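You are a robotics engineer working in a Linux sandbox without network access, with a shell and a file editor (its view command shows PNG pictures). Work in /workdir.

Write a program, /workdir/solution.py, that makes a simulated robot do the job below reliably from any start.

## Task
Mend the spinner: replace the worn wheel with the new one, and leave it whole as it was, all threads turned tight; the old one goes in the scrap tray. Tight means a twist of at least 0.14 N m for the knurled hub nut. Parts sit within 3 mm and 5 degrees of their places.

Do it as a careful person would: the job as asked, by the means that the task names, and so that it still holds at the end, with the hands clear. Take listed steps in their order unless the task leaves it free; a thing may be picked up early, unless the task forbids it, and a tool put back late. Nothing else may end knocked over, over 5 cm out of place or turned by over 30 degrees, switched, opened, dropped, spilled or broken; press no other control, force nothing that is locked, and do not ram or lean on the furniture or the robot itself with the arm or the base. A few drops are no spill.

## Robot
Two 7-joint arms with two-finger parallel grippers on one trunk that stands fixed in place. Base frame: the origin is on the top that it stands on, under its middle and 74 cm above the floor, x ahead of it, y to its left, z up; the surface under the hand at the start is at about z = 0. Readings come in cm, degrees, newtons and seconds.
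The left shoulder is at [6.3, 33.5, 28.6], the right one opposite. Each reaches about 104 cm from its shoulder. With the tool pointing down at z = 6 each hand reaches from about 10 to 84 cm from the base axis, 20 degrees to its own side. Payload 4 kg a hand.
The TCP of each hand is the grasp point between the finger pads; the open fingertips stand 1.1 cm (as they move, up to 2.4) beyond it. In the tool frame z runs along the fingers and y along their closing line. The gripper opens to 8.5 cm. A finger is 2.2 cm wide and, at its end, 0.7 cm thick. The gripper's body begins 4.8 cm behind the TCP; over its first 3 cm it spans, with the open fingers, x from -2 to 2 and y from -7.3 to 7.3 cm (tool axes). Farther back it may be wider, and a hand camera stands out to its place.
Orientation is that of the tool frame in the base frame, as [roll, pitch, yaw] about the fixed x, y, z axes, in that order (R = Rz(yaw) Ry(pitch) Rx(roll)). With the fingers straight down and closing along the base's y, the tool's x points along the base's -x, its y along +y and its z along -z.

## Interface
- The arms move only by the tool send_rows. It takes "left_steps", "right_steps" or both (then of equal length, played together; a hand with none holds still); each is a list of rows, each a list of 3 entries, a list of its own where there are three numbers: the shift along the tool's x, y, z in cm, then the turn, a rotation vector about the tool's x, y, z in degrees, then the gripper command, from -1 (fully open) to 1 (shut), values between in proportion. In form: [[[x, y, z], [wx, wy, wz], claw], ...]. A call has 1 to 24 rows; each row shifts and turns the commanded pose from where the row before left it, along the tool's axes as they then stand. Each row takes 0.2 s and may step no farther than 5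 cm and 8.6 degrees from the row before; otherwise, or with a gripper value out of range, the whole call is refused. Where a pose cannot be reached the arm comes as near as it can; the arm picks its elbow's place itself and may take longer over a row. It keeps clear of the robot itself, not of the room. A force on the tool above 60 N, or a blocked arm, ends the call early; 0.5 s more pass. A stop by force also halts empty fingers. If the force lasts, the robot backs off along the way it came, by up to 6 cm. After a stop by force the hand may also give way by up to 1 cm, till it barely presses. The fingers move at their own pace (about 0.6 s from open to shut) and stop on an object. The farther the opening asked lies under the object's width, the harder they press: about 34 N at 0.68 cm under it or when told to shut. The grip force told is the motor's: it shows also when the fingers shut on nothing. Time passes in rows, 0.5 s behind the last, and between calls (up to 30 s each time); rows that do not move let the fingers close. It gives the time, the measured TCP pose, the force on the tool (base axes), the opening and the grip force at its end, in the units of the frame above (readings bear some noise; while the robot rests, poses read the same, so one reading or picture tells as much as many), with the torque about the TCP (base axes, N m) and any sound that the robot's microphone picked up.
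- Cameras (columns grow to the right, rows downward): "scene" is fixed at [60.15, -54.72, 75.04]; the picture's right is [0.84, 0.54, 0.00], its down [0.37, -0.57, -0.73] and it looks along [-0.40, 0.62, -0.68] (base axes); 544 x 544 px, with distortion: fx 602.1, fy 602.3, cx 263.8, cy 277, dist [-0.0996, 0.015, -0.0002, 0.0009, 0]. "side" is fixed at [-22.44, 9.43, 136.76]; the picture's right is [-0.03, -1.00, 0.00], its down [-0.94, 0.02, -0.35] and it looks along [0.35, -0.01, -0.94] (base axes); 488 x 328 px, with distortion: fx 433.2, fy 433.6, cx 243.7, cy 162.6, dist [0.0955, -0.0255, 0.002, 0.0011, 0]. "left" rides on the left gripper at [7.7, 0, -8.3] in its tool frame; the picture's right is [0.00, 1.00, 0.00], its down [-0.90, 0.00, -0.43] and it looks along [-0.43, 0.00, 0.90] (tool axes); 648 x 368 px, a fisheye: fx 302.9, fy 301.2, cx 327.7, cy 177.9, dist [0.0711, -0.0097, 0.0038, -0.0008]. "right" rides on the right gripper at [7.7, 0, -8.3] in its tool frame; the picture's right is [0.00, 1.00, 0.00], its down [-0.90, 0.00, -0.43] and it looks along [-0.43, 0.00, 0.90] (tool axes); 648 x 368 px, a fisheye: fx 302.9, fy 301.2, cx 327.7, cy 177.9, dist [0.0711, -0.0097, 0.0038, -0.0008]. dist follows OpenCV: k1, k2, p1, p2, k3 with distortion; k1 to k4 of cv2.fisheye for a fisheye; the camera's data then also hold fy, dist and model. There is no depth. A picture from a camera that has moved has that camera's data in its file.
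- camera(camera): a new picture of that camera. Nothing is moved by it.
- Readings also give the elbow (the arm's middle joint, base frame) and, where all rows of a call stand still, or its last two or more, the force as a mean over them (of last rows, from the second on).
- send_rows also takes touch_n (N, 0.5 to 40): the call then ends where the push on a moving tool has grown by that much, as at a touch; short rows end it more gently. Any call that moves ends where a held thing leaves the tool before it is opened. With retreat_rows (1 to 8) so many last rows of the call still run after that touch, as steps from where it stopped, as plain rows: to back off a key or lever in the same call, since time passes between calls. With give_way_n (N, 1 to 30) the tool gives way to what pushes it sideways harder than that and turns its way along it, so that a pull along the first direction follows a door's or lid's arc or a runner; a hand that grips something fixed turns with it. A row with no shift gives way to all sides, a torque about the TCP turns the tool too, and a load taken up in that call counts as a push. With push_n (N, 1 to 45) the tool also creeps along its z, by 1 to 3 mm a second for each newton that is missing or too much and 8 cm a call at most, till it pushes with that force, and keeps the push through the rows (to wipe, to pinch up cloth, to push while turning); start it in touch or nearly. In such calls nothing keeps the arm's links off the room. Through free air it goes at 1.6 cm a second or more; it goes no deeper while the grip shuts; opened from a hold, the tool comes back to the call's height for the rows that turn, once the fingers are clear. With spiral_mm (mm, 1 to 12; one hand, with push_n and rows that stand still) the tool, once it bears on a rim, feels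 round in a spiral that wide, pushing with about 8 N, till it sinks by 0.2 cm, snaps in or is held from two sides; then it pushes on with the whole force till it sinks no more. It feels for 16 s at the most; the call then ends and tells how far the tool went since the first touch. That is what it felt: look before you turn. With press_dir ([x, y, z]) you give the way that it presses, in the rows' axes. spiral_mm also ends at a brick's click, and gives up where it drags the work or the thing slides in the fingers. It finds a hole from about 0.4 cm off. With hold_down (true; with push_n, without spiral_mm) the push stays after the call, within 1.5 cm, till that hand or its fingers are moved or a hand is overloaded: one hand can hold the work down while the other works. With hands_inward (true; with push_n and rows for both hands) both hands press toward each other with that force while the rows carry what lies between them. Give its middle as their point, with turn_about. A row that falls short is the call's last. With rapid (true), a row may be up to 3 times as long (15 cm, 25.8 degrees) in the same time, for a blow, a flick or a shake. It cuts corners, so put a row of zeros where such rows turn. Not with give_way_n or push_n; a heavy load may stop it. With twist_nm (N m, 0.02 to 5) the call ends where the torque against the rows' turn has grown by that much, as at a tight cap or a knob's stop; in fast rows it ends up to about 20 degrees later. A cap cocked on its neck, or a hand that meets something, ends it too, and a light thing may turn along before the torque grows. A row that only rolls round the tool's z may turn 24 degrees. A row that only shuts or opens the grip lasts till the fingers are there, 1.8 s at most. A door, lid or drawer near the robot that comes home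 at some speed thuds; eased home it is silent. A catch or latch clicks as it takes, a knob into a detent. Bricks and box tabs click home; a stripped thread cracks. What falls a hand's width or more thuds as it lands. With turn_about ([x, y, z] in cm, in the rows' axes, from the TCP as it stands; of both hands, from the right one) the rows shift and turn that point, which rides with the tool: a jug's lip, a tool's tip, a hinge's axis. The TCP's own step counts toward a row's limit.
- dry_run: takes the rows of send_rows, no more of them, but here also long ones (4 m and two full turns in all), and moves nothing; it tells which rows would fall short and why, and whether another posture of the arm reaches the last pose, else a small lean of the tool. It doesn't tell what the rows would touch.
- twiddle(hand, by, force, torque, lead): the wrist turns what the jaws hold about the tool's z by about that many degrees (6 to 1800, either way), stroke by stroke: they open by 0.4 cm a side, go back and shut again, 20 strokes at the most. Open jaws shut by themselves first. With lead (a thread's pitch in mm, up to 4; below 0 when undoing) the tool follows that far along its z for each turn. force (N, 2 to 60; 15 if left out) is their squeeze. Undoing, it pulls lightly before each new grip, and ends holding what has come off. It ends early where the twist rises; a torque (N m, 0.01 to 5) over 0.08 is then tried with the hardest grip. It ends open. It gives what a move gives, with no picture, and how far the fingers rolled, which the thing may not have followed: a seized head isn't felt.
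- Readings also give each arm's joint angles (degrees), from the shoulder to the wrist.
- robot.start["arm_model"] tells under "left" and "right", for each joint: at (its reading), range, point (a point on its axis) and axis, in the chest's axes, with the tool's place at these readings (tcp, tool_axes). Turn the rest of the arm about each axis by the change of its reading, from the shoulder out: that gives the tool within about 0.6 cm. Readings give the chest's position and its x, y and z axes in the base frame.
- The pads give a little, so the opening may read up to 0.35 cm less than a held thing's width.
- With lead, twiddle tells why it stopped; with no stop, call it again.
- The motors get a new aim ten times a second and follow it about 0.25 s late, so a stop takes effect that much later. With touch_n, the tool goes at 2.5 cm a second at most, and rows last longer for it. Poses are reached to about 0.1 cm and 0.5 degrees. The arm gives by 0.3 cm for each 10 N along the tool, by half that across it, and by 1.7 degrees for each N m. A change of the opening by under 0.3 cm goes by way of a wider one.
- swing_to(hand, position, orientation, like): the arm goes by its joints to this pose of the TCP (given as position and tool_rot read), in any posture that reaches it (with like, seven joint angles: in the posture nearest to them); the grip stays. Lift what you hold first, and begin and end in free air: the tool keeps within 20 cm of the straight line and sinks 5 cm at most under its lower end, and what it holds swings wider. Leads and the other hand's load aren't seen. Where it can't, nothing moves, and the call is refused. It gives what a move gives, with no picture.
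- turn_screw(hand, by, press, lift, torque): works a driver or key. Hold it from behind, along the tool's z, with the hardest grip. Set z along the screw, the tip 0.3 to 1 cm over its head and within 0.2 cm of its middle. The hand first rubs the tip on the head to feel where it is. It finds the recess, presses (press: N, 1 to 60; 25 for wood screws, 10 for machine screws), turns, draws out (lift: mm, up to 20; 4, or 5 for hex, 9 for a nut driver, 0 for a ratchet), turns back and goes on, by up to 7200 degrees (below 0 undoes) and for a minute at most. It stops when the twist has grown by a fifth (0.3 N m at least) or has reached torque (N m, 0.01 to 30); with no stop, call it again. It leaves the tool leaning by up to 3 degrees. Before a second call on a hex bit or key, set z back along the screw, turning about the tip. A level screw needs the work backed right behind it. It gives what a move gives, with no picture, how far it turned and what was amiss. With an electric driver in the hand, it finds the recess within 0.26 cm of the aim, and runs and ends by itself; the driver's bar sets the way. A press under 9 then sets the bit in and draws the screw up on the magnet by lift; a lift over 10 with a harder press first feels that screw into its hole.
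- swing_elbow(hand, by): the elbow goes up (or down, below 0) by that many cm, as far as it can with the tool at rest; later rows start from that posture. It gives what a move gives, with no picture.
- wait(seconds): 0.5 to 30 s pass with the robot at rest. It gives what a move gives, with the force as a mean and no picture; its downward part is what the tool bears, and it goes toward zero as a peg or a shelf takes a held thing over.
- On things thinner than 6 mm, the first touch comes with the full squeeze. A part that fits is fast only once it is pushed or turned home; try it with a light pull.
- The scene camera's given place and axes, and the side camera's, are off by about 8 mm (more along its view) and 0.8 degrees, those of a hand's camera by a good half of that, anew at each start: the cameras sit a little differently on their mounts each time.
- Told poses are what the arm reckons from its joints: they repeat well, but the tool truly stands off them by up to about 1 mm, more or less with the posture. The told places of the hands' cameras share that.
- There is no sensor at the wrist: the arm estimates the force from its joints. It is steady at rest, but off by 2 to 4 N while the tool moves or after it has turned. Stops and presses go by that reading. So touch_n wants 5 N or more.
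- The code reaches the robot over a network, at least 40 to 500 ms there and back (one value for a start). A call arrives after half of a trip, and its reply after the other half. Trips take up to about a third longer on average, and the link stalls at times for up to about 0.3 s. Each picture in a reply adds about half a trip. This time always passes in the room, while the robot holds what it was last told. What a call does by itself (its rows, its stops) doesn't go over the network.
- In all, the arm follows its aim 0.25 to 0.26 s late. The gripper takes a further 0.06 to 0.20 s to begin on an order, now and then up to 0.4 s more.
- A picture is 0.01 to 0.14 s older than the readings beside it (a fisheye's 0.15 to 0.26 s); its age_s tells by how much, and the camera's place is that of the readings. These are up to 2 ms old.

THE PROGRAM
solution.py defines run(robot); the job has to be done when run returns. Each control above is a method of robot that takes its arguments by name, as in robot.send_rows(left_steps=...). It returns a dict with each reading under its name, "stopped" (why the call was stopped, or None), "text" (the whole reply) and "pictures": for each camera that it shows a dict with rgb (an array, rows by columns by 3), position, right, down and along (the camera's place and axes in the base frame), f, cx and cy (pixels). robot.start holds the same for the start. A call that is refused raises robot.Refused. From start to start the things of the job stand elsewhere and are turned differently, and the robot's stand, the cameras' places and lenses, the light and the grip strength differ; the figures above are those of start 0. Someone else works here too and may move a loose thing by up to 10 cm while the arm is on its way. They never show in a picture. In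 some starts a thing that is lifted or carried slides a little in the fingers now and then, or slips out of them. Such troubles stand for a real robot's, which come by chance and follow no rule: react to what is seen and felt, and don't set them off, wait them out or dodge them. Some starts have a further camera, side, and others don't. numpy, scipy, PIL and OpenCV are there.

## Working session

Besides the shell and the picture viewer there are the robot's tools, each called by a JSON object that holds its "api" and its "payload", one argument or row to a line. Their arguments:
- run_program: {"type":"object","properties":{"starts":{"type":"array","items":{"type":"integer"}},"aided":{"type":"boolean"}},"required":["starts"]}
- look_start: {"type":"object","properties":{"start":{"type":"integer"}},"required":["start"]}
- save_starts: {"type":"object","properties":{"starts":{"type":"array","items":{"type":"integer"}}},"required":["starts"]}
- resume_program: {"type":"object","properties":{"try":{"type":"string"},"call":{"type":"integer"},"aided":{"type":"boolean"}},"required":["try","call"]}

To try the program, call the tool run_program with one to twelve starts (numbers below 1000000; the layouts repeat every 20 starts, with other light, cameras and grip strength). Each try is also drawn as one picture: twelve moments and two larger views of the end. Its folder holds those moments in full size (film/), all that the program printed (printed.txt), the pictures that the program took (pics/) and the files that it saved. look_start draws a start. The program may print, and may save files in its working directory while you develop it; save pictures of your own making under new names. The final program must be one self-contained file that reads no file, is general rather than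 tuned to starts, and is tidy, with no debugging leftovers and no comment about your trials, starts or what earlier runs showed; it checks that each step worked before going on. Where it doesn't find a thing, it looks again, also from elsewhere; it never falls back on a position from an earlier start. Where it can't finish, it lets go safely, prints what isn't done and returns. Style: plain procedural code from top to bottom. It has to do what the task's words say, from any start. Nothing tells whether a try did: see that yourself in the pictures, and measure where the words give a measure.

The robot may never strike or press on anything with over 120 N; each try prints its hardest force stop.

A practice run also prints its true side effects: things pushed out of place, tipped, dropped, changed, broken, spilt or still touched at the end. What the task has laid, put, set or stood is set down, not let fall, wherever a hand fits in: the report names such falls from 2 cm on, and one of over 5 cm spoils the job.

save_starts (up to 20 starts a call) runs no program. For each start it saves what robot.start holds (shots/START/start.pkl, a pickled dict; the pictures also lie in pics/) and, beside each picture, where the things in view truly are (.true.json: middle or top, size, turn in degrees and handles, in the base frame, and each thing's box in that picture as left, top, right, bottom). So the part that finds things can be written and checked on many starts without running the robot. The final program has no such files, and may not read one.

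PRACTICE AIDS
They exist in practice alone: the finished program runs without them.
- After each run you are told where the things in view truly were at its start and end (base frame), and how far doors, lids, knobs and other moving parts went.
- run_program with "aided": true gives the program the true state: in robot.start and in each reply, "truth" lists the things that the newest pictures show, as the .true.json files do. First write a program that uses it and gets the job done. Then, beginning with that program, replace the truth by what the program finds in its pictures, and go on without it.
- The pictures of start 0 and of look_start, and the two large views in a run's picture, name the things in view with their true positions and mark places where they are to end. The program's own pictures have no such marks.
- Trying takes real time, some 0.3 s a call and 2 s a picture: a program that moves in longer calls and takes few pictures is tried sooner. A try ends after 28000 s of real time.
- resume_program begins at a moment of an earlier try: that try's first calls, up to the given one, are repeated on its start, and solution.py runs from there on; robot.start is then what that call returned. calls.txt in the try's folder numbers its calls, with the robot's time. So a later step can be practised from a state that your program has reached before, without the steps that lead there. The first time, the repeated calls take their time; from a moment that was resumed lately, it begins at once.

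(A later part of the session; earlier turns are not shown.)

View /workdir/pics/ov0.png

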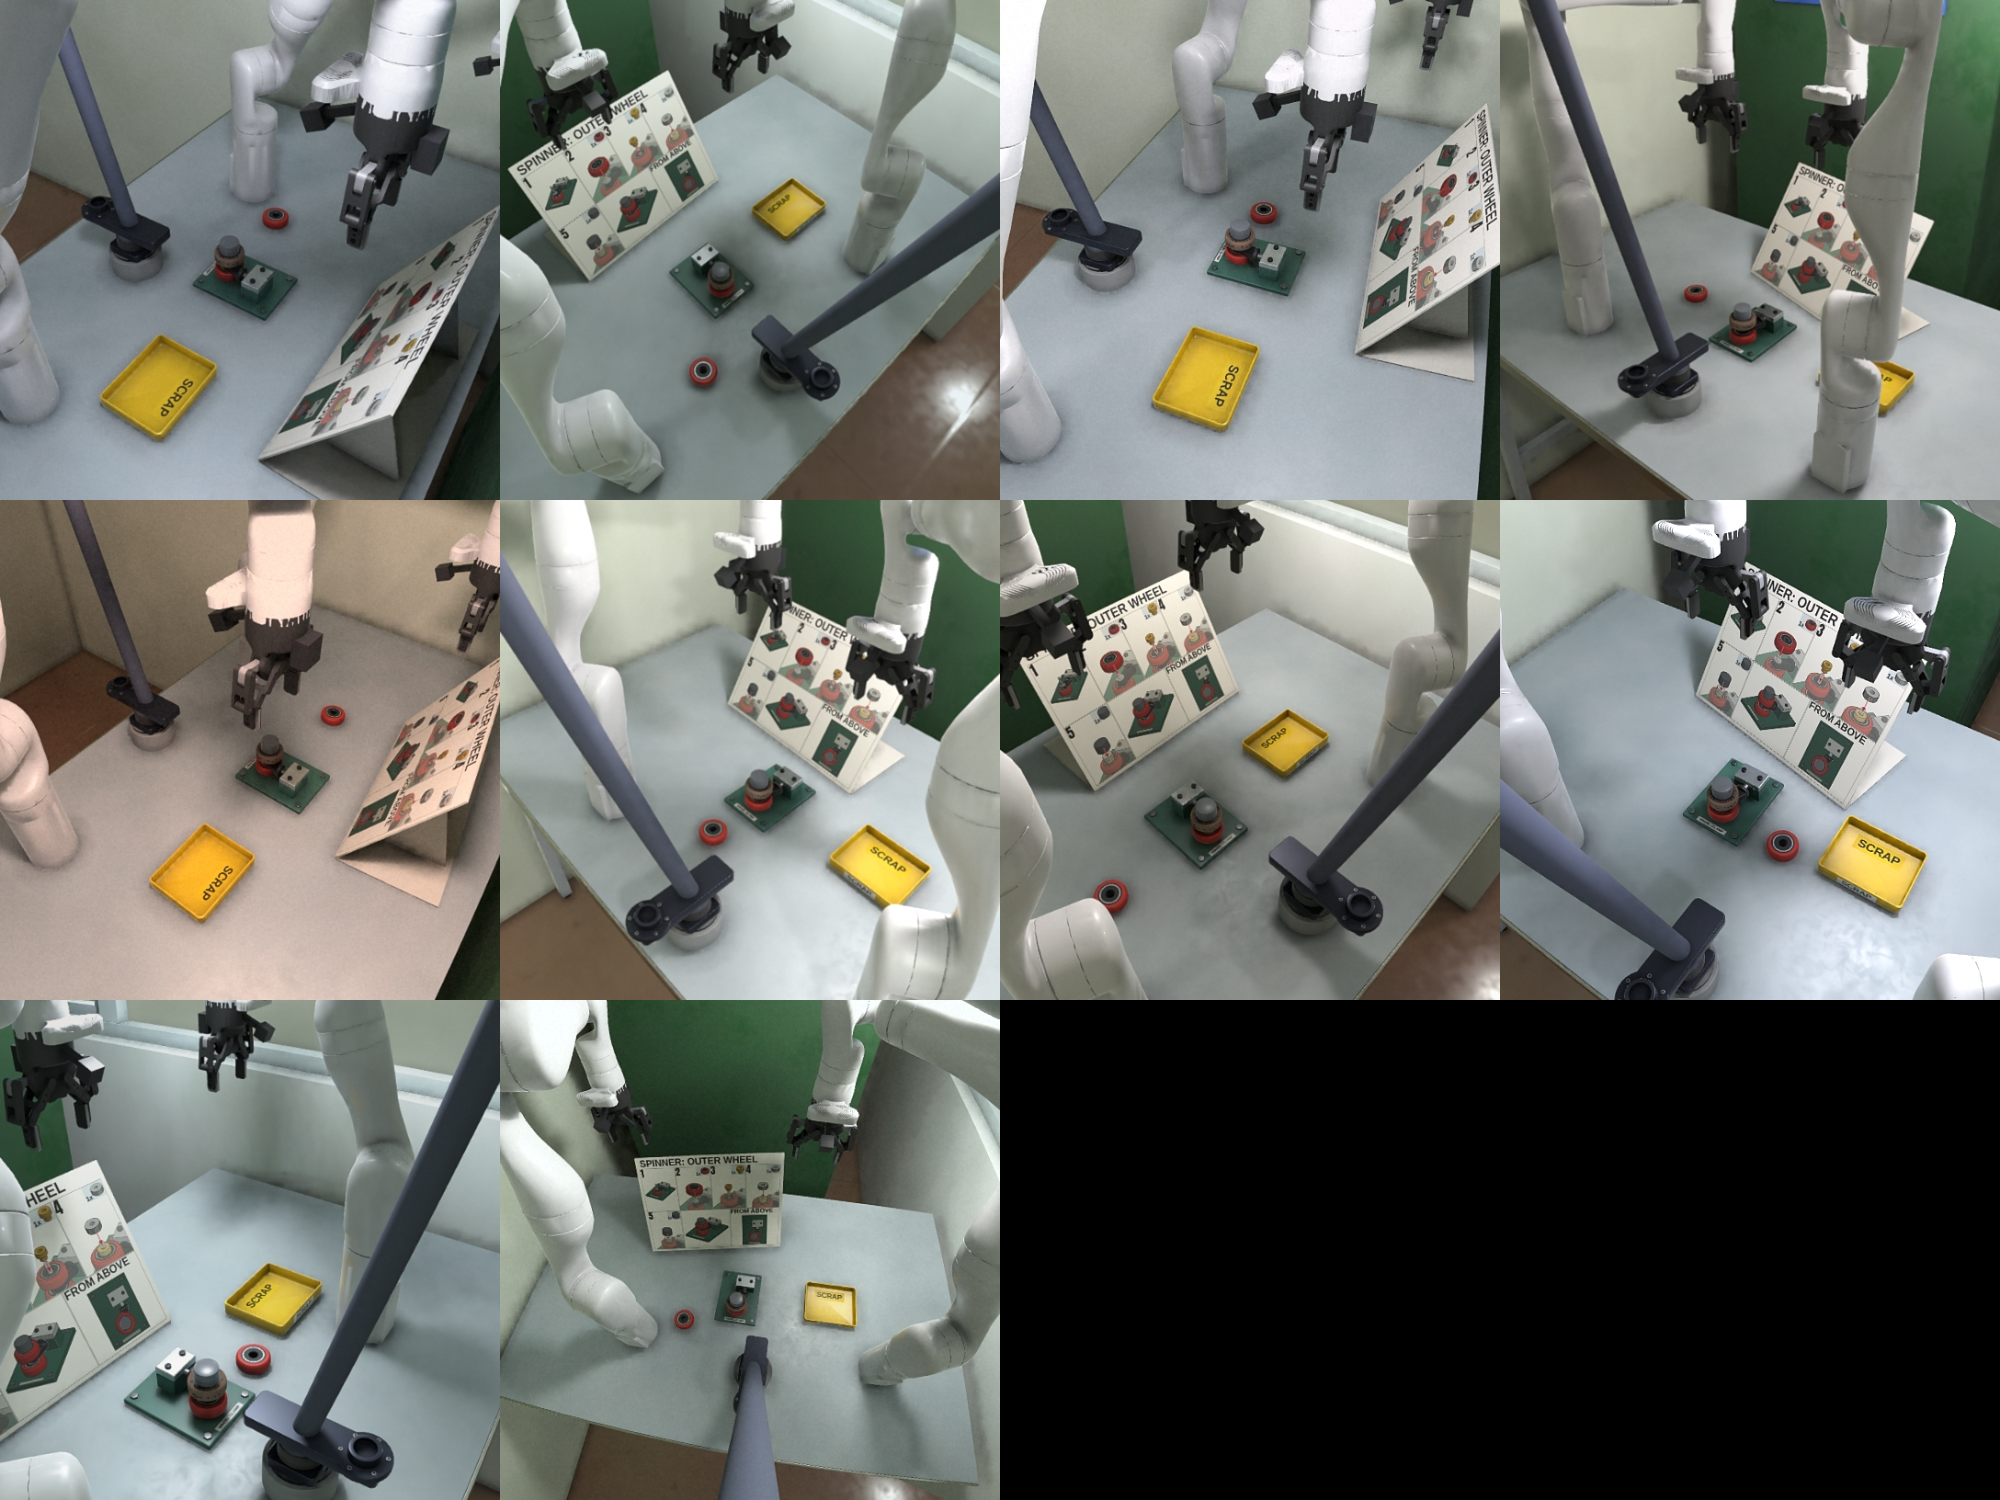

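View /workdir/pics/ov1.png

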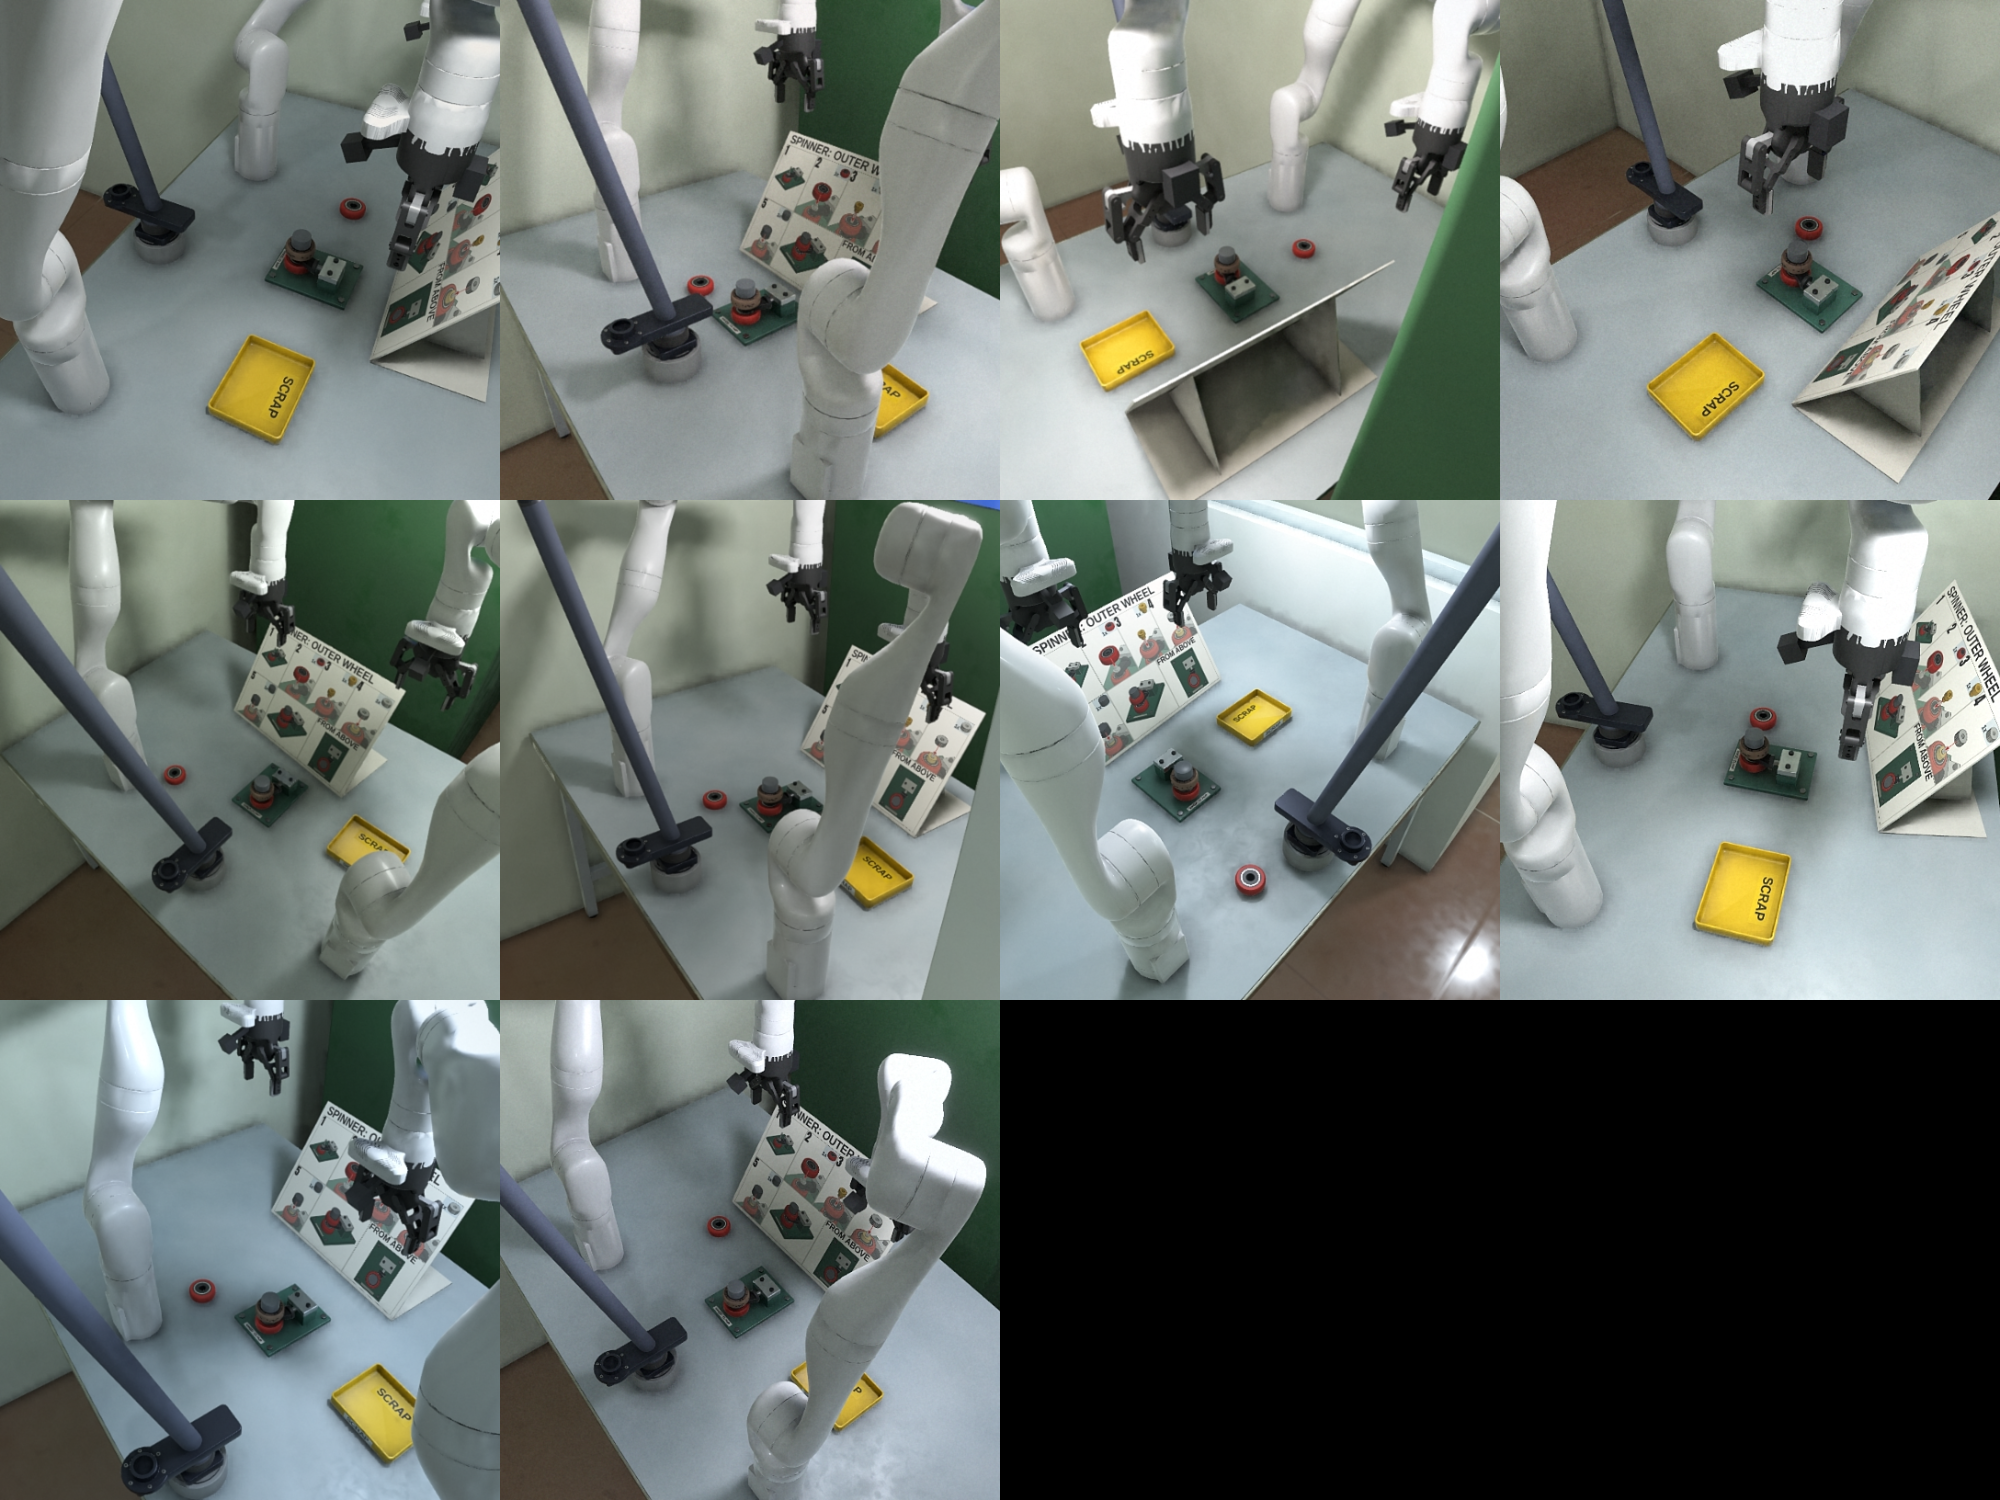

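```bash
mkdir -p /workdir/dev; cd /workdir; cat > dev/lib0.py <<'E'
import numpy as np, cv2, pickle, os, time
from scipy.spatial.transform import Rotation as Rot
S={}
def note(r):
    S['r']=r; return r
def pose(h):
    r=S['r']; return np.array(r[h+'_position'],float), Rot.from_euler('xyz',r[h+'_tool_rot'],degrees=True)
def down(yaw,tilt=0):
    return Rot.from_euler('z',yaw,degrees=True)*Rot.from_matrix(np.diag([-1.,1,-1]))*Rot.from_euler('y',tilt,degrees=True)
def rows_to(p0,R0,p,R,g,step=4.5,turn=8):
    p=np.array(p,float)
    rv=(R0.inv()*R).as_rotvec(degrees=True)
    n=int(max(1,np.ceil(np.linalg.norm(p-p0)/step),np.ceil(np.linalg.norm(rv)/turn)))
    rows=[];Rc=R0
    for i in range(n):
        rows.append([Rc.inv().apply((p-p0)/n).tolist(),(rv/n).tolist(),float(g)])
        Rc=Rc*Rot.from_rotvec(rv/n,degrees=True)
    return rows
def show(h,tag=''):
    r=S['r']
    print(tag,'t',r['t'],'p',r[h+'_position'],'rot',r[h+'_tool_rot'],'F',r[h+'_force'],'T',r[h+'_ft_torque'],'w',r[h+'_gripper_width'],r[h+'_gripper_force'],'q',r[h+'_joint angles'],'STOP',r['stopped'])
    extra={k:v for k,v in r.items() if not k.startswith(('left_','right_','chest')) and k not in('text','pictures','t','stopped','truth','arm_model')}
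    if extra: print('    ',extra)
def send(robot,h,rows,tag='',**kw):
    for i in range(0,len(rows),24):
        r=note(robot.send_rows(**{h+'_steps':rows[i:i+24]},**kw))
        show(h,tag)
        if r['stopped']: break
    return r
def move(robot,h,p,R,g,step=4.5,tag='',still=0,**kw):
    p0,R0=pose(h)
    return send(robot,h,rows_to(p0,R0,p,R,g,step)+[[[0,0,0],[0,0,0],g]]*still,tag,**kw)
def snap(robot,c,name):
    r=robot.camera(camera=c)
    pickle.dump(dict(r=r,last={k:v for k,v in S['r'].items() if k!='pictures'}),open(name+'.pkl','wb'))
    return r
def truth(r,name):
    return [t for t in r['truth'] if t['name']==name]
E
cat dev/lib0.py > solution.py; cat >> solution.py <<'E'
def run(robot):
    note(robot.start)
    print(os.getcwd(), robot.start['truth'])
    c=np.array(truth(robot.start,'hub cap')[0]['centre'])
    h='right'
    r=move(robot,h,[38,-6,33],down(0),-1)
    print(r['text'],r.keys(),r['pictures'].keys())
    for i,y in enumerate([-12,-1,10]):
        move(robot,h,[42,y,24],down(0,-20),-1)
        r=snap(robot,h,f'leaf{i}')
    print(r['text'],r.keys())
    move(robot,h,[c[0]+5,c[1],25],down(0),-1)
    snap(robot,h,'top0')
    move(robot,h,[c[0],c[1],14],down(0),-1)
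    snap(robot,h,'top1');snap(robot,'scene','top1s')
    move(robot,h,[c[0],c[1],14],down(90),-1)
    snap(robot,h,'top2');snap(robot,'scene','top2s')
    move(robot,h,[c[0],c[1],11],down(90),-1)
    snap(robot,h,'top3')
    move(robot,h,[c[0],c[1],14],down(170),-1)
    snap(robot,h,'top4')
    move(robot,h,[c[0],c[1],14],down(90),-1)
    move(robot,h,[c[0],c[1]-9,14],down(90,-40),-1)
    move(robot,h,[c[0],c[1]-9,4],down(90,-40),-1)
    snap(robot,h,'side1')
    move(robot,h,[c[0],c[1]-9,14],down(90,-40),-1)
E
```

```text
(no output)
```

{"api": "run_program", "payload": {
  "starts": [0],
  "aided": true
}}

```text
start 0: the program ran to its end; ended at 22 s after 24 calls; force stops 0; side effects: none; picture: runs/002_start0/film.png
truly, at the start (base frame, cm): new wheel middle [15.9, 26.0, 1.0], turned 94.0 degrees; hub cap middle [17.0, 7.0, 8.0], turned -90.0 degrees; worn wheel middle [17.0, 7.0, 5.8], turned -90.0 degrees; scrap tray top [22.0, -20.0, 0.4], turned -90.0 degrees; leaflet middle [51.2, -1.1, 13.3], turned -91.0 degrees; scrap tray middle [22.0, -20.0, 1.3], turned -90.0 degrees
truly, at the end (base frame, cm): new wheel middle [15.9, 26.0, 1.0], turned 94.0 degrees; hub cap middle [17.0, 7.0, 8.0], turned -90.0 degrees; worn wheel middle [17.0, 7.0, 5.8], turned -90.0 degrees; scrap tray top [22.0, -20.0, 0.4], turned -90.0 degrees; scrap tray middle [22.0, -20.0, 1.3], turned -90.0 degrees; leaflet middle [51.2, -1.1, 13.3], turned -91.0 degrees
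] rot [-179.9, 0.1, 179.8] F [0.0, 1.6, 0.2] T [-0.4, -0.23, 0.05] w 8.53 0.1 q [45.8, 32.9, -42.1, 105.8, 27.6, 52.1, 78.9] STOP None
     {"right joints allow a turn about the tool's z of": [320.0, -130.0]}
 t 12.7 p [17.04, 6.99, 13.99] rot [179.7, 0.1, -89.7] F [1.8, 5.1, 1.2] T [-0.94, 0.53, -0.14] w 8.53 0.1 q [33.7, 44.2, -65.9, 105.4, 45.8, 62.1, 152.9] STOP None
     {"right joints allow a turn about the tool's z of": [360.0, -40.0]}
 t 13.7 p [16.9, 7.01, 10.92] rot [180.0, -0.4, -89.9] F [1.6, 4.9, 2.0] T [-0.82, 0.66, -0.11] w 8.53 0.2 q [36.1, 46.6, -62.6, 107.2, 49.1, 58.8, 149.9] STOP None
     {"right joints allow a turn about the tool's z of": [360.0, -40.0]}
 t 16.4 p [16.92, 6.88, 12.97] rot [-179.4, -0.2, -37.8] F [3.5, 6.7, 0.6] T [-0.96, 0.77, -0.14] w 8.53 0.0 q [38.1, 90.1, -118.4, 107.0, 81.8, 117.4, 175.2] STOP None
     {'right hand out of reach, approached as far as the arm can': 'row 7 (row 7: joint 6, 7 at its end (1 is at the shoulder); short by 0.2 cm and 4.0 degrees)', "right joints allow a turn about the tool's z of": [360.0, 0.0]}
 t 18.5 p [17.0, 7.0, 14.04] rot [-179.9, -0.1, -90.2] F [2.5, 5.7, -0.1] T [-0.84, 0.48, -0.04] w 8.53 0.1 q [31.9, 74.6, -102.3, 105.3, 71.8, 97.4, 129.7] STOP None
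     {"right joints allow a turn about the tool's z of": [360.0, -50.0]}
 t 20.1 p [17.03, -0.03, 14.04] rot [179.9, 31.3, -90.0] F [2.4, 4.4, 1.7] T [-0.81, 0.47, 0.01] w 8.53 0.1 q [10.3, 77.2, -114.2, 145.2, 92.2, 81.4, 109.5] STOP None
     {'right hand out of reach, approached as far as the arm can': 'row 5 (row 5: joint 4 at its end (1 is at the shoulder); short by 0.5 cm and 2.0 degrees)', "right joints allow a turn about the tool's z of": [280.0, -60.0]}
 t 21.5 p [17.06, 0.01, 13.93] rot [179.8, 31.1, -90.0] F [2.5, 4.7, 1.2] T [-0.78, 0.54, 0.11] w 8.53 0.1 q [5.2, 66.8, -105.0, 145.0, 94.2, 65.9, 110.0] STOP None
     {'right hand out of reach, approached as far as the arm can': 'row 1 (row 1: joint 4 at its end (1 is at the shoulder); short by 3.3 cm and 3.0 degrees)', "right joints allow a turn about the tool's z of": [280.0, -60.0]}
 t 22.4 p [17.05, 0.01, 13.92] rot [179.8, 31.1, -90.0] F [2.5, 4.8, 1.5] T [-0.76, 0.46, 0.11] w 8.53 0.0 q [5.3, 66.8, -105.0, 145.0, 94.2, 65.9, 110.0] STOP None
     {'right hand out of reach, approached as far as the arm can': 'row 1 (row 1: joint 4 at its end (1 is at the shoulder); short by 1.0 cm and 4.0 degrees)', "right joints allow a turn about the tool's z of": [280.0, -60.0]}
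```

```bash
cd /workdir/runs/002_start0; ls -R . | head -80; cat printed.txt | head -70 | cut -c1-700; cat calls.txt | cut -c1-200
```

```text
.:
calls.txt
film
film.png
leaf0.pkl
leaf1.pkl
leaf2.pkl
pics
printed.txt
side1.pkl
solution.py
top0.pkl
top1.pkl
top1s.pkl
top2.pkl
top2s.pkl
top3.pkl
top4.pkl

./film:
00_0s.png
01_0s.png
02_6s.png
03_6s.png
04_10s.png
05_10s.png
06_13s.png
07_13s.png
08_18s.png
09_18s.png
10_22s.png
11_22s.png

./pics:
000_left.json
000_left.png
000_right.json
000_right.png
000_scene.json
000_scene.png
000_side.json
000_side.png
003_right.json
003_right.png
005_right.json
005_right.png
008_right.json
008_right.png
010_right.json
010_right.png
012_right.json
012_right.png
013_scene.json
013_scene.png
015_right.json
015_right.png
016_scene.json
016_scene.png
018_right.json
018_right.png
020_right.json
020_right.png
025_right.json
025_right.png
/workdir/runs/002_start0 [{'name': 'new wheel', 'centre': [15.9, 26.0, 1.0], 'size': [5.6, 5.6, 2.0], 'yaw': 94.0, 'tilt': 0, 'foot_top_z': [0.0, 2.0]}, {'name': 'hub cap', 'centre': [17.0, 7.0, 8.0], 'size': [3.6, 3.6, 2.2], 'yaw': -90.0, 'tilt': 0, 'foot_top_z': [6.9, 9.1]}, {'name': 'worn wheel', 'centre': [17.0, 7.0, 5.8], 'size': [5.6, 5.6, 2.0], 'yaw': -90.0, 'tilt': 0, 'foot_top_z': [4.8, 6.8]}, {'name': 'scrap tray', 'top': [22.0, -20.0, 0.4], 'size': [13.8, 10.8], 'yaw': -90.0}, {'name': 'leaflet', 'centre': [51.2, -1.1, 13.3], 'size': [42.0, 19.3, 26.5], 'yaw': -91.0, 'tilt': 0, 'foot_top_z': [0.0, 26.5]}, {'name': 'scrap tray', 'centre': [22.0, -20.0, 1.3], 'size': [15.0, 12.0, 2.
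 t 1.1 p [37.95, -6.03, 33.01] rot [180.0, 0.2, -180.0] F [-0.1, 0.5, 0.0] T [-0.31, -0.07, -0.01] w 8.53 0.0 q [9.3, 20.0, -44.0, 83.8, 14.0, 81.7, 126.5] STOP None
     {"right joints allow a turn about the tool's z of": [320.0, -90.0]}
t: 1.1
left_position: [54.04, 38.85, 27.97]
left_tool_rot: [-180.0, 0.0, -180.0]
left_force: [0.4, 0.4, -0.5]
left_ft_torque: [-0.04, 0.02, -0.02]
left_gripper_width: 8.53
left_gripper_force: 0.0
left_joint angles: [30.8, 36.8, 68.8, 80.6, -34.1, 85.2, -143.4]
left_elbow: [28.58, 20.7, 61.89]
right_position: [37.95, -6.03, 33.01]
right_tool_rot: [180.0, 0.2, -180.0]
right_force: [-0.1, 0.5, 0.0]
right_ft_torque: [-0.31, -0.07, -0.01]
right_gripper_width: 8.53
right_gripper_force: 0.0
right_joint angles: [9.3, 20.0, -44.0, 83.8, 14.0, 81.7, 126.5]
right_elbow: [19.91, -31.5, 68.29]
right joints allow a turn about the tool's z of: [320.0, -90.0]
chest position: [0.02, 0.0, 28.59]
chest axes: [[1.0, 0.0, 0.0], [0.0, 1.0, 0.0], [0.0, 0.0, 1.0]] dict_keys(['stopped', 'text', 't', 'left_position', 'left_tool_rot', 'left_force', 'left_ft_torque', 'left_gripper_width', 'left_gripper_force', 'left_joint angles', 'left_elbow', 'right_position', 'right_tool_rot', 'right_force', 'right_ft_torque', 'right_gripper_width', 'right_gripper_force', 'right_joint angles', 'right_elbow', "right joints allow a turn about the tool's z of", 'chest position', 'chest axes', 'truth', 'pictures']) dict_keys([])
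 t 2.3 p [42.03, -11.99, 23.94] rot [180.0, 19.6, -179.8] F [0.0, 0.7, -1.0] T [-0.22, -0.15, 0.01] w 8.53 0.1 q [6.2, 12.6, -39.0, 112.6, 29.8, 46.7, 118.0] STOP None
     {"right joints allow a turn about the tool's z of": [310.0, -90.0]}
 t 4.4 p [42.05, -1.05, 24.07] rot [-179.8, 20.0, 179.8] F [-0.3, 0.9, 0.7] T [-0.32, -0.16, -0.14] w 8.53 0.1 q [24.2, 23.3, -37.7, 99.4, 38.0, 57.0, 101.5] STOP None
     {"right joints allow a turn about the tool's z of": [360.0, -100.0]}
 t 5.7 p [41.9, 9.98, 23.97] rot [-179.9, 20.1, -179.9] F [0.1, 2.2, -0.8] T [-0.45, -0.19, -0.3] w 8.53 0.0 q [38.4, 34.4, -35.7, 82.0, 41.8, 66.7, 96.0] STOP None
     {"right joints allow a turn about the tool's z of": [350.0, -90.0]}
taken dict_keys(['stopped', 'text', 'taken', 'truth', 'pictures'])
 t 8.1 p [22.15, 7.03, 24.93] rot [179.6, 0.1, -180.0] F [0.5, 0.6, -0.1] T [-0.22, -0.24, 0.02] w 8.53 0.0 q [36.1, 26.5, -47.0, 92.5, 20.4, 69.6, 92.8] STOP None
     {"right joints allow a turn about the tool's z of": [330.0, -120.0]}
 t 9.4 p [16.93, 7.0, 14.08] rot [-179.9, 0.1, 179.8] F [0.0, 1.6, 0.2] T [-0.4, -0.23, 0.05] w 8.53 0.1 q [45.8, 32.9, -42.1, 105.8, 27.6, 52.1, 78.9] STOP None
     {"right joints allow a turn about the tool's z of": [320.0, -130.0]}
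 t 12.7 p [17.04, 6.99, 13.99] rot [179.7, 0.1, -89.7] F [1.8, 5.1, 1.2] T [-0.94, 0.53, -0.14] w 8.53 0.1 q [33.7, 44.2, -65.9, 105.4, 45.8, 62.1, 152.9] STOP None
     {"right joints allow a turn about the tool's z of": [360.0, -40.0]}
 t 13.7 p [16.9, 7.01, 10.92] rot [180.0, -0.4, -89.9] F [1.6, 4.9, 2.0] T [-0.82, 0.66, -0.11] w 8.53 0.2 q [36.1, 46.6, -62.6, 107.2, 49.1, 58.8, 149.9] STOP None
     {"right joints allow a turn about the tool's z of": [360.0, -40.0]}
 t 16.4 p [16.92, 6.88, 12.97] rot [-179.4, -0.2, -37.8] F [3.5, 6.7, 0.6] T [-0.96, 0.77, -0.14] w 8.53 0.0 q [38.1, 90.1, -118.4, 107.0, 81.8, 117.4, 175.2] STOP None
     {'right hand out of reach, approached as far as the arm can': 'row 7 (row 7: joint 6, 7 at its end (1 is at the shoulder); short by 0.2 cm and 4.0 degrees)', "right joints allow a turn about the tool's z of": [360.0, 0.0]}
 t 18.5 p [17.0, 7.0, 14.04] rot [-179.9, -0.1, -90.2] F [2.5, 5.7, -0.1] T [-0.84, 0.48, -0.04] w 8.53 0.1 q [31.9, 74.6, -102.3, 105.3, 71.8, 97.4, 129.7] STOP None
     {"right joints allow a turn about the tool's z of": [360.0, -50.0]}
 t 20.1 p [17.03, -0.03, 14.04] rot [179.9, 31.3, -90.0] F [2.4, 4.4, 1.7] T [-0.81, 0.47, 0.01] w 8.53 0.1 q [10.3, 77.2, -114.2, 145.2, 92.2, 81.4, 109.5] STOP None
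     {'right hand out of reach, approached as far as the arm can': 'row 5 (row 5: joint 4 at its end (1 is at the shoulder); short by 0.5 cm and 2.0 degrees)', "right joints allow a turn about the tool's z of": [280.0, -60.0]}
 t 21.5 p [17.06, 0.01, 13.93] rot [179.8, 31.1, -90.0] F [2.5, 4.7, 1.2] T [-0.78, 0.54, 0.11] w 8.53 0.1 q [5.2, 66.8, -105.0, 145.0, 94.2, 65.9, 110.0] STOP None
     {'right hand out of reach, approached as far as the arm can': 'row 1 (row 1: joint 4 at its end (1 is at the shoulder); short by 3.3 cm and 3.0 degrees)', "right joints allow a turn about the tool's z of": [280.0, -60.0]}
 t 22.4 p [17.05, 0.01, 13.92] rot [179.8, 31.1, -90.0] F [2.5, 4.8, 1.5] T [-0.76, 0.46, 0.11] w 8.53 0.0 q [5.3, 66.8, -105.0, 145.0, 94.2, 65.9, 110.0] STOP None
     {'right hand out of reach, approached as far as the arm can': 'row 1 (row 1: joint 4 at its end (1 is at the shoulder); short by 1.0 cm and 4.0 degrees)', "right joints allow a turn about the tool's z of": [280.0, -60.0]}
1 1.1 s send_rows
2 2.3 s send_rows
3 2.4 s camera
4 4.4 s send_rows
5 4.5 s camera
6 5.7 s send_rows
7 5.8 s camera
8 8.1 s send_rows
9 8.2 s camera
10 9.4 s send_rows
11 9.5 s camera
12 9.6 s camera
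13 12.7 s send_rows
14 12.7 s camera
15 12.8 s camera
16 13.7 s send_rows
17 13.7 s camera
18 16.4 s send_rows
19 16.4 s camera
20 18.5 s send_rows
21 20.1 s send_rows
22 21.5 s send_rows
23 21.6 s camera
24 22.4 s send_rows
```

View /workdir/runs/002_start0/film.png

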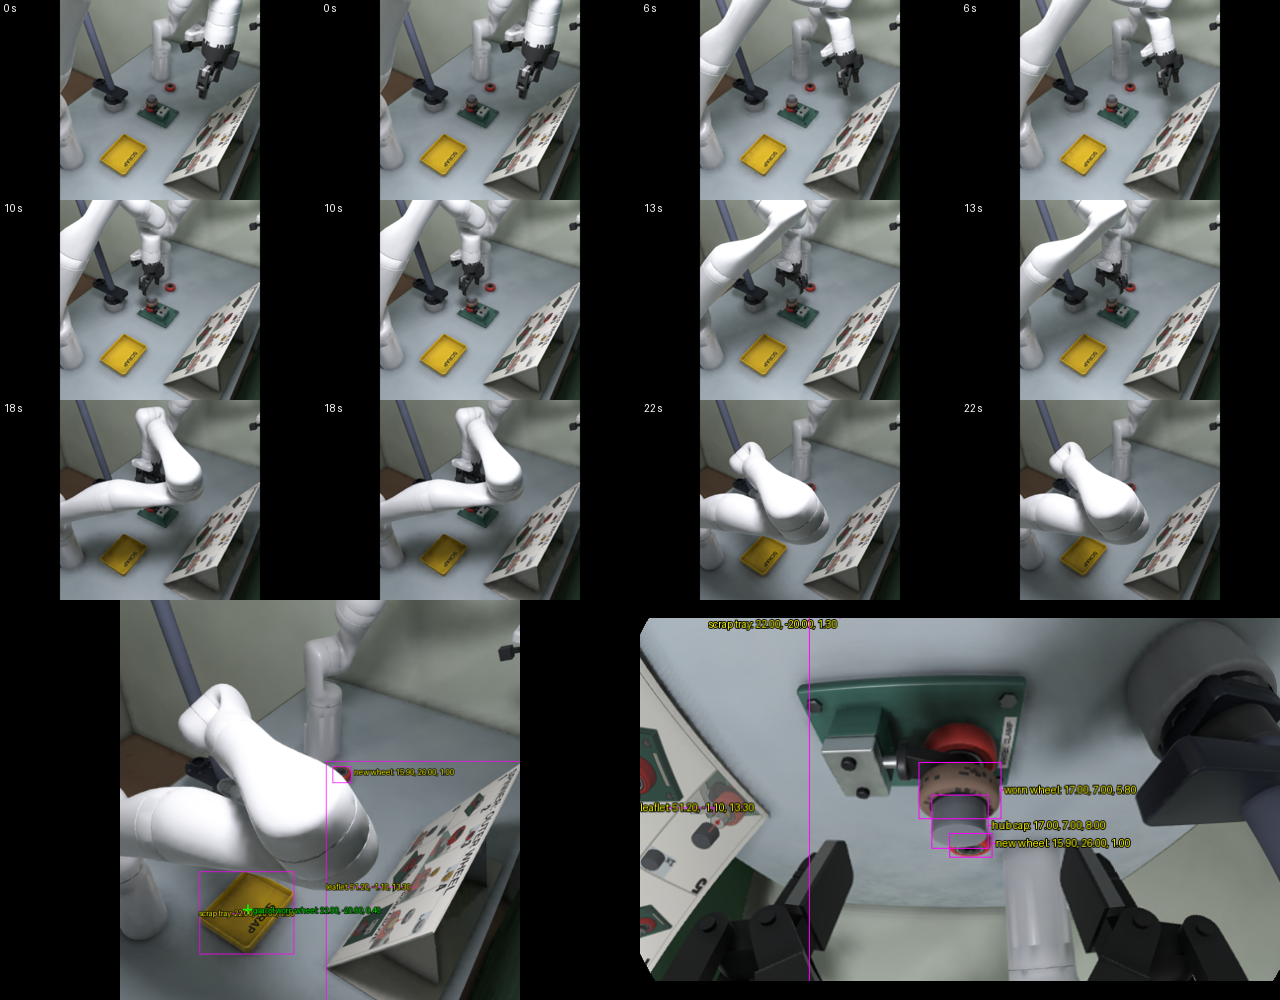

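```bash
cd /workdir; cat > dev/mont.py <<'E'
import sys,cv2,numpy as np
# usage: out cols scale rot files...
out,cols,sc,rot=sys.argv[1],int(sys.argv[2]),float(sys.argv[3]),int(sys.argv[4])
ims=[]
for f in sys.argv[5:]:
    crop=None
    if ':' in f: f,c=f.split(':'); crop=list(map(int,c.split(',')))
    im=cv2.imread(f)
    if crop: im=im[crop[1]:crop[3],crop[0]:crop[2]]
    if rot: im=im[::-1,::-1]
    im=cv2.resize(im,None,fx=sc,fy=sc,interpolation=cv2.INTER_CUBIC if sc>=1 else cv2.INTER_AREA)
    cv2.putText(im,f.split('/')[-1][:-4],(3,14),0,0.5,(255,0,255),1)
    ims.append(im)
H=max(i.shape[0] for i in ims);W=max(i.shape[1] for i in ims)
ims=[np.pad(i,((0,H-i.shape[0]),(0,W-i.shape[1]),(0,0))) for i in ims]
while len(ims)%cols: ims.append(ims[0]*0)
cv2.imwrite(out,np.vstack([np.hstack(ims[i:i+cols]) for i in range(0,len(ims),cols)]))
E
P=runs/002_start0/pics; python3 dev/mont.py pics/a.png 2 1.4 1 $P/003_right.png $P/005_right.png $P/008_right.png $P/010_right.png $P/012_right.png $P/018_right.png
```

```text
(no output)
```

View /workdir/pics/a.png

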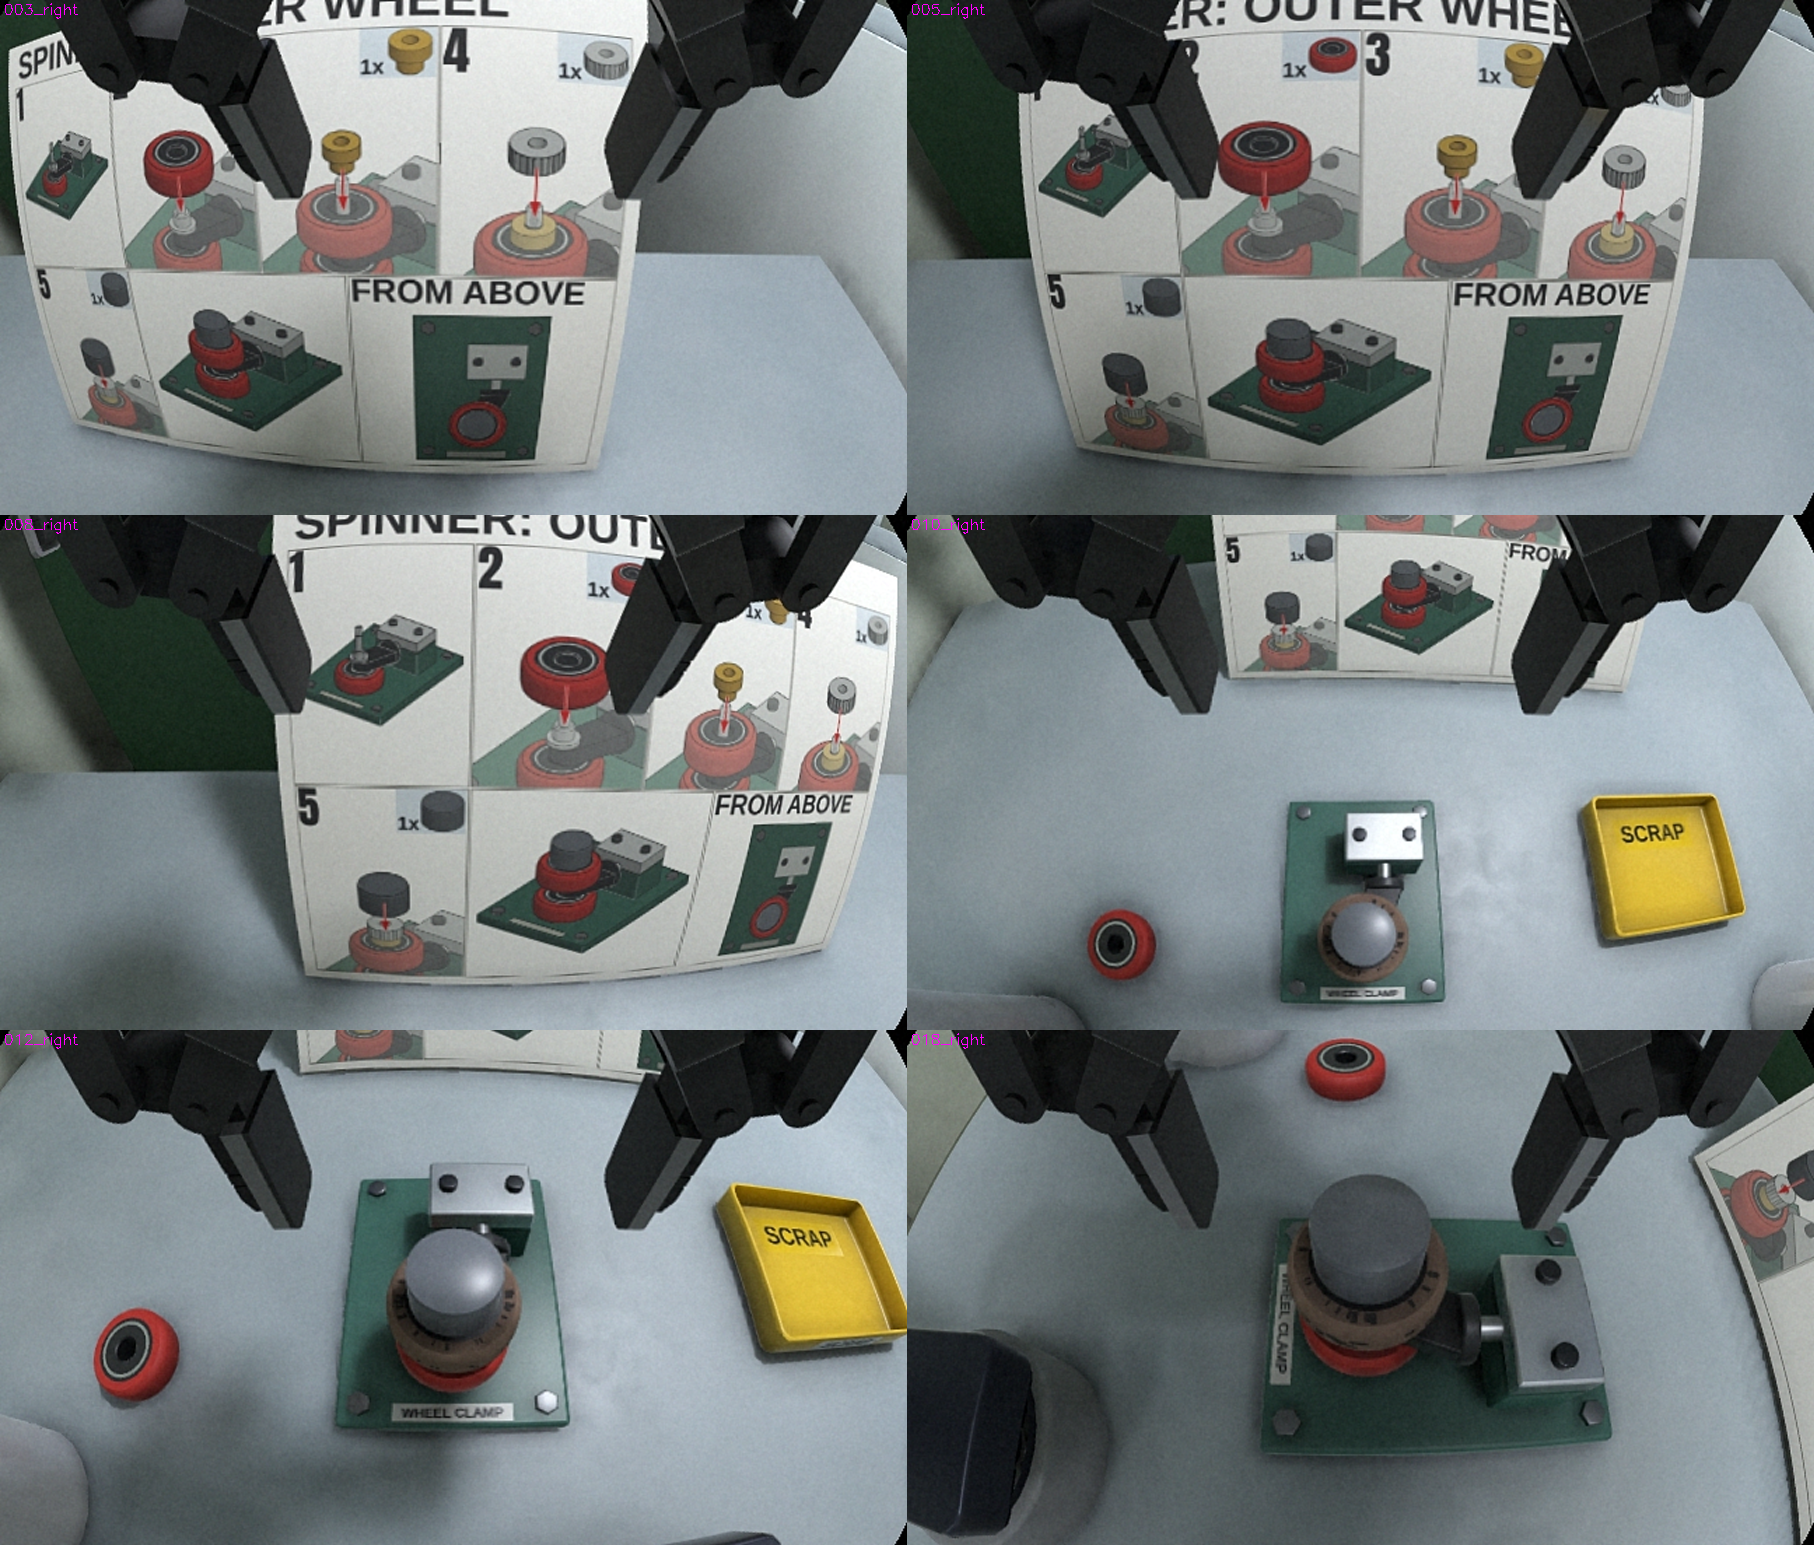

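```bash
cd /workdir; sed -i "s/if not k.startswith(('left_','right_','chest'))/if not k.startswith(('left_','right_','chest','right joints','left joints'))/" dev/lib0.py; cat >> dev/lib0.py <<'E'
def G(w): return float(np.clip(1-2*w/8.5,-1,1))
def grip(robot,h,g,n=3,tag='grip',**kw): return send(robot,h,[[[0,0,0],[0,0,0],g]]*n,tag,**kw)
def tr(r):
    for t in r['truth']:
        if t['name'] not in('leaflet','scrap tray'): print('    ',t)
E
cat dev/lib0.py > solution.py; cat >> solution.py <<'E'
def run(robot):
    note(robot.start)
    c=np.array(truth(robot.start,'hub cap')[0]['centre'])
    h='right'; R=down(-90)
    move(robot,h,[28,-5,30],down(0),-1)
    move(robot,h,[28,-5,5],R,-1)
    for w in (8.5,5.6,3.6,2.0):
        grip(robot,h,G(w))
        move(robot,h,[28,-5,0.5],R,G(w),step=0.25,tag=f'table {w}',touch_n=6)
        grip(robot,h,G(w))
        move(robot,h,[28,-5,4],R,G(w))
    move(robot,h,[28,-5,14],R,-1)
    move(robot,h,[c[0],c[1],14],R,-1)
    move(robot,h,[c[0],c[1],9.6],R,G(5),step=1,still=2)
    move(robot,h,[c[0],c[1],9.6],R,G(5),step=1,still=2)
    snap(robot,h,'cap0')
    grip(robot,h,1,1);grip(robot,h,1)
    snap(robot,h,'cap1')
    for i in range(6):
        send(robot,h,[[[0,0,-0.15],[0,0,0],1]],'pull')
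    move(robot,h,[c[0],c[1],14],R,1,step=1,still=2)
    tr(snap(robot,h,'cap2'))
    move(robot,h,[28,-5,14],R,1)
    move(robot,h,[28,-5,3.5],R,1)
    move(robot,h,[28,-5,2],R,1,step=.2,touch_n=6)
    grip(robot,h,G(5),1)
    move(robot,h,[28,-5,14],R,G(5))
    tr(snap(robot,h,'cap3'))
    move(robot,h,[c[0],c[1],14],R,-1)
    snap(robot,h,'nut0')
    move(robot,h,[c[0],c[1],10.2],R,-1,still=2)
    tr(snap(robot,h,'nut1'))
E
```

```text
(no output)
```

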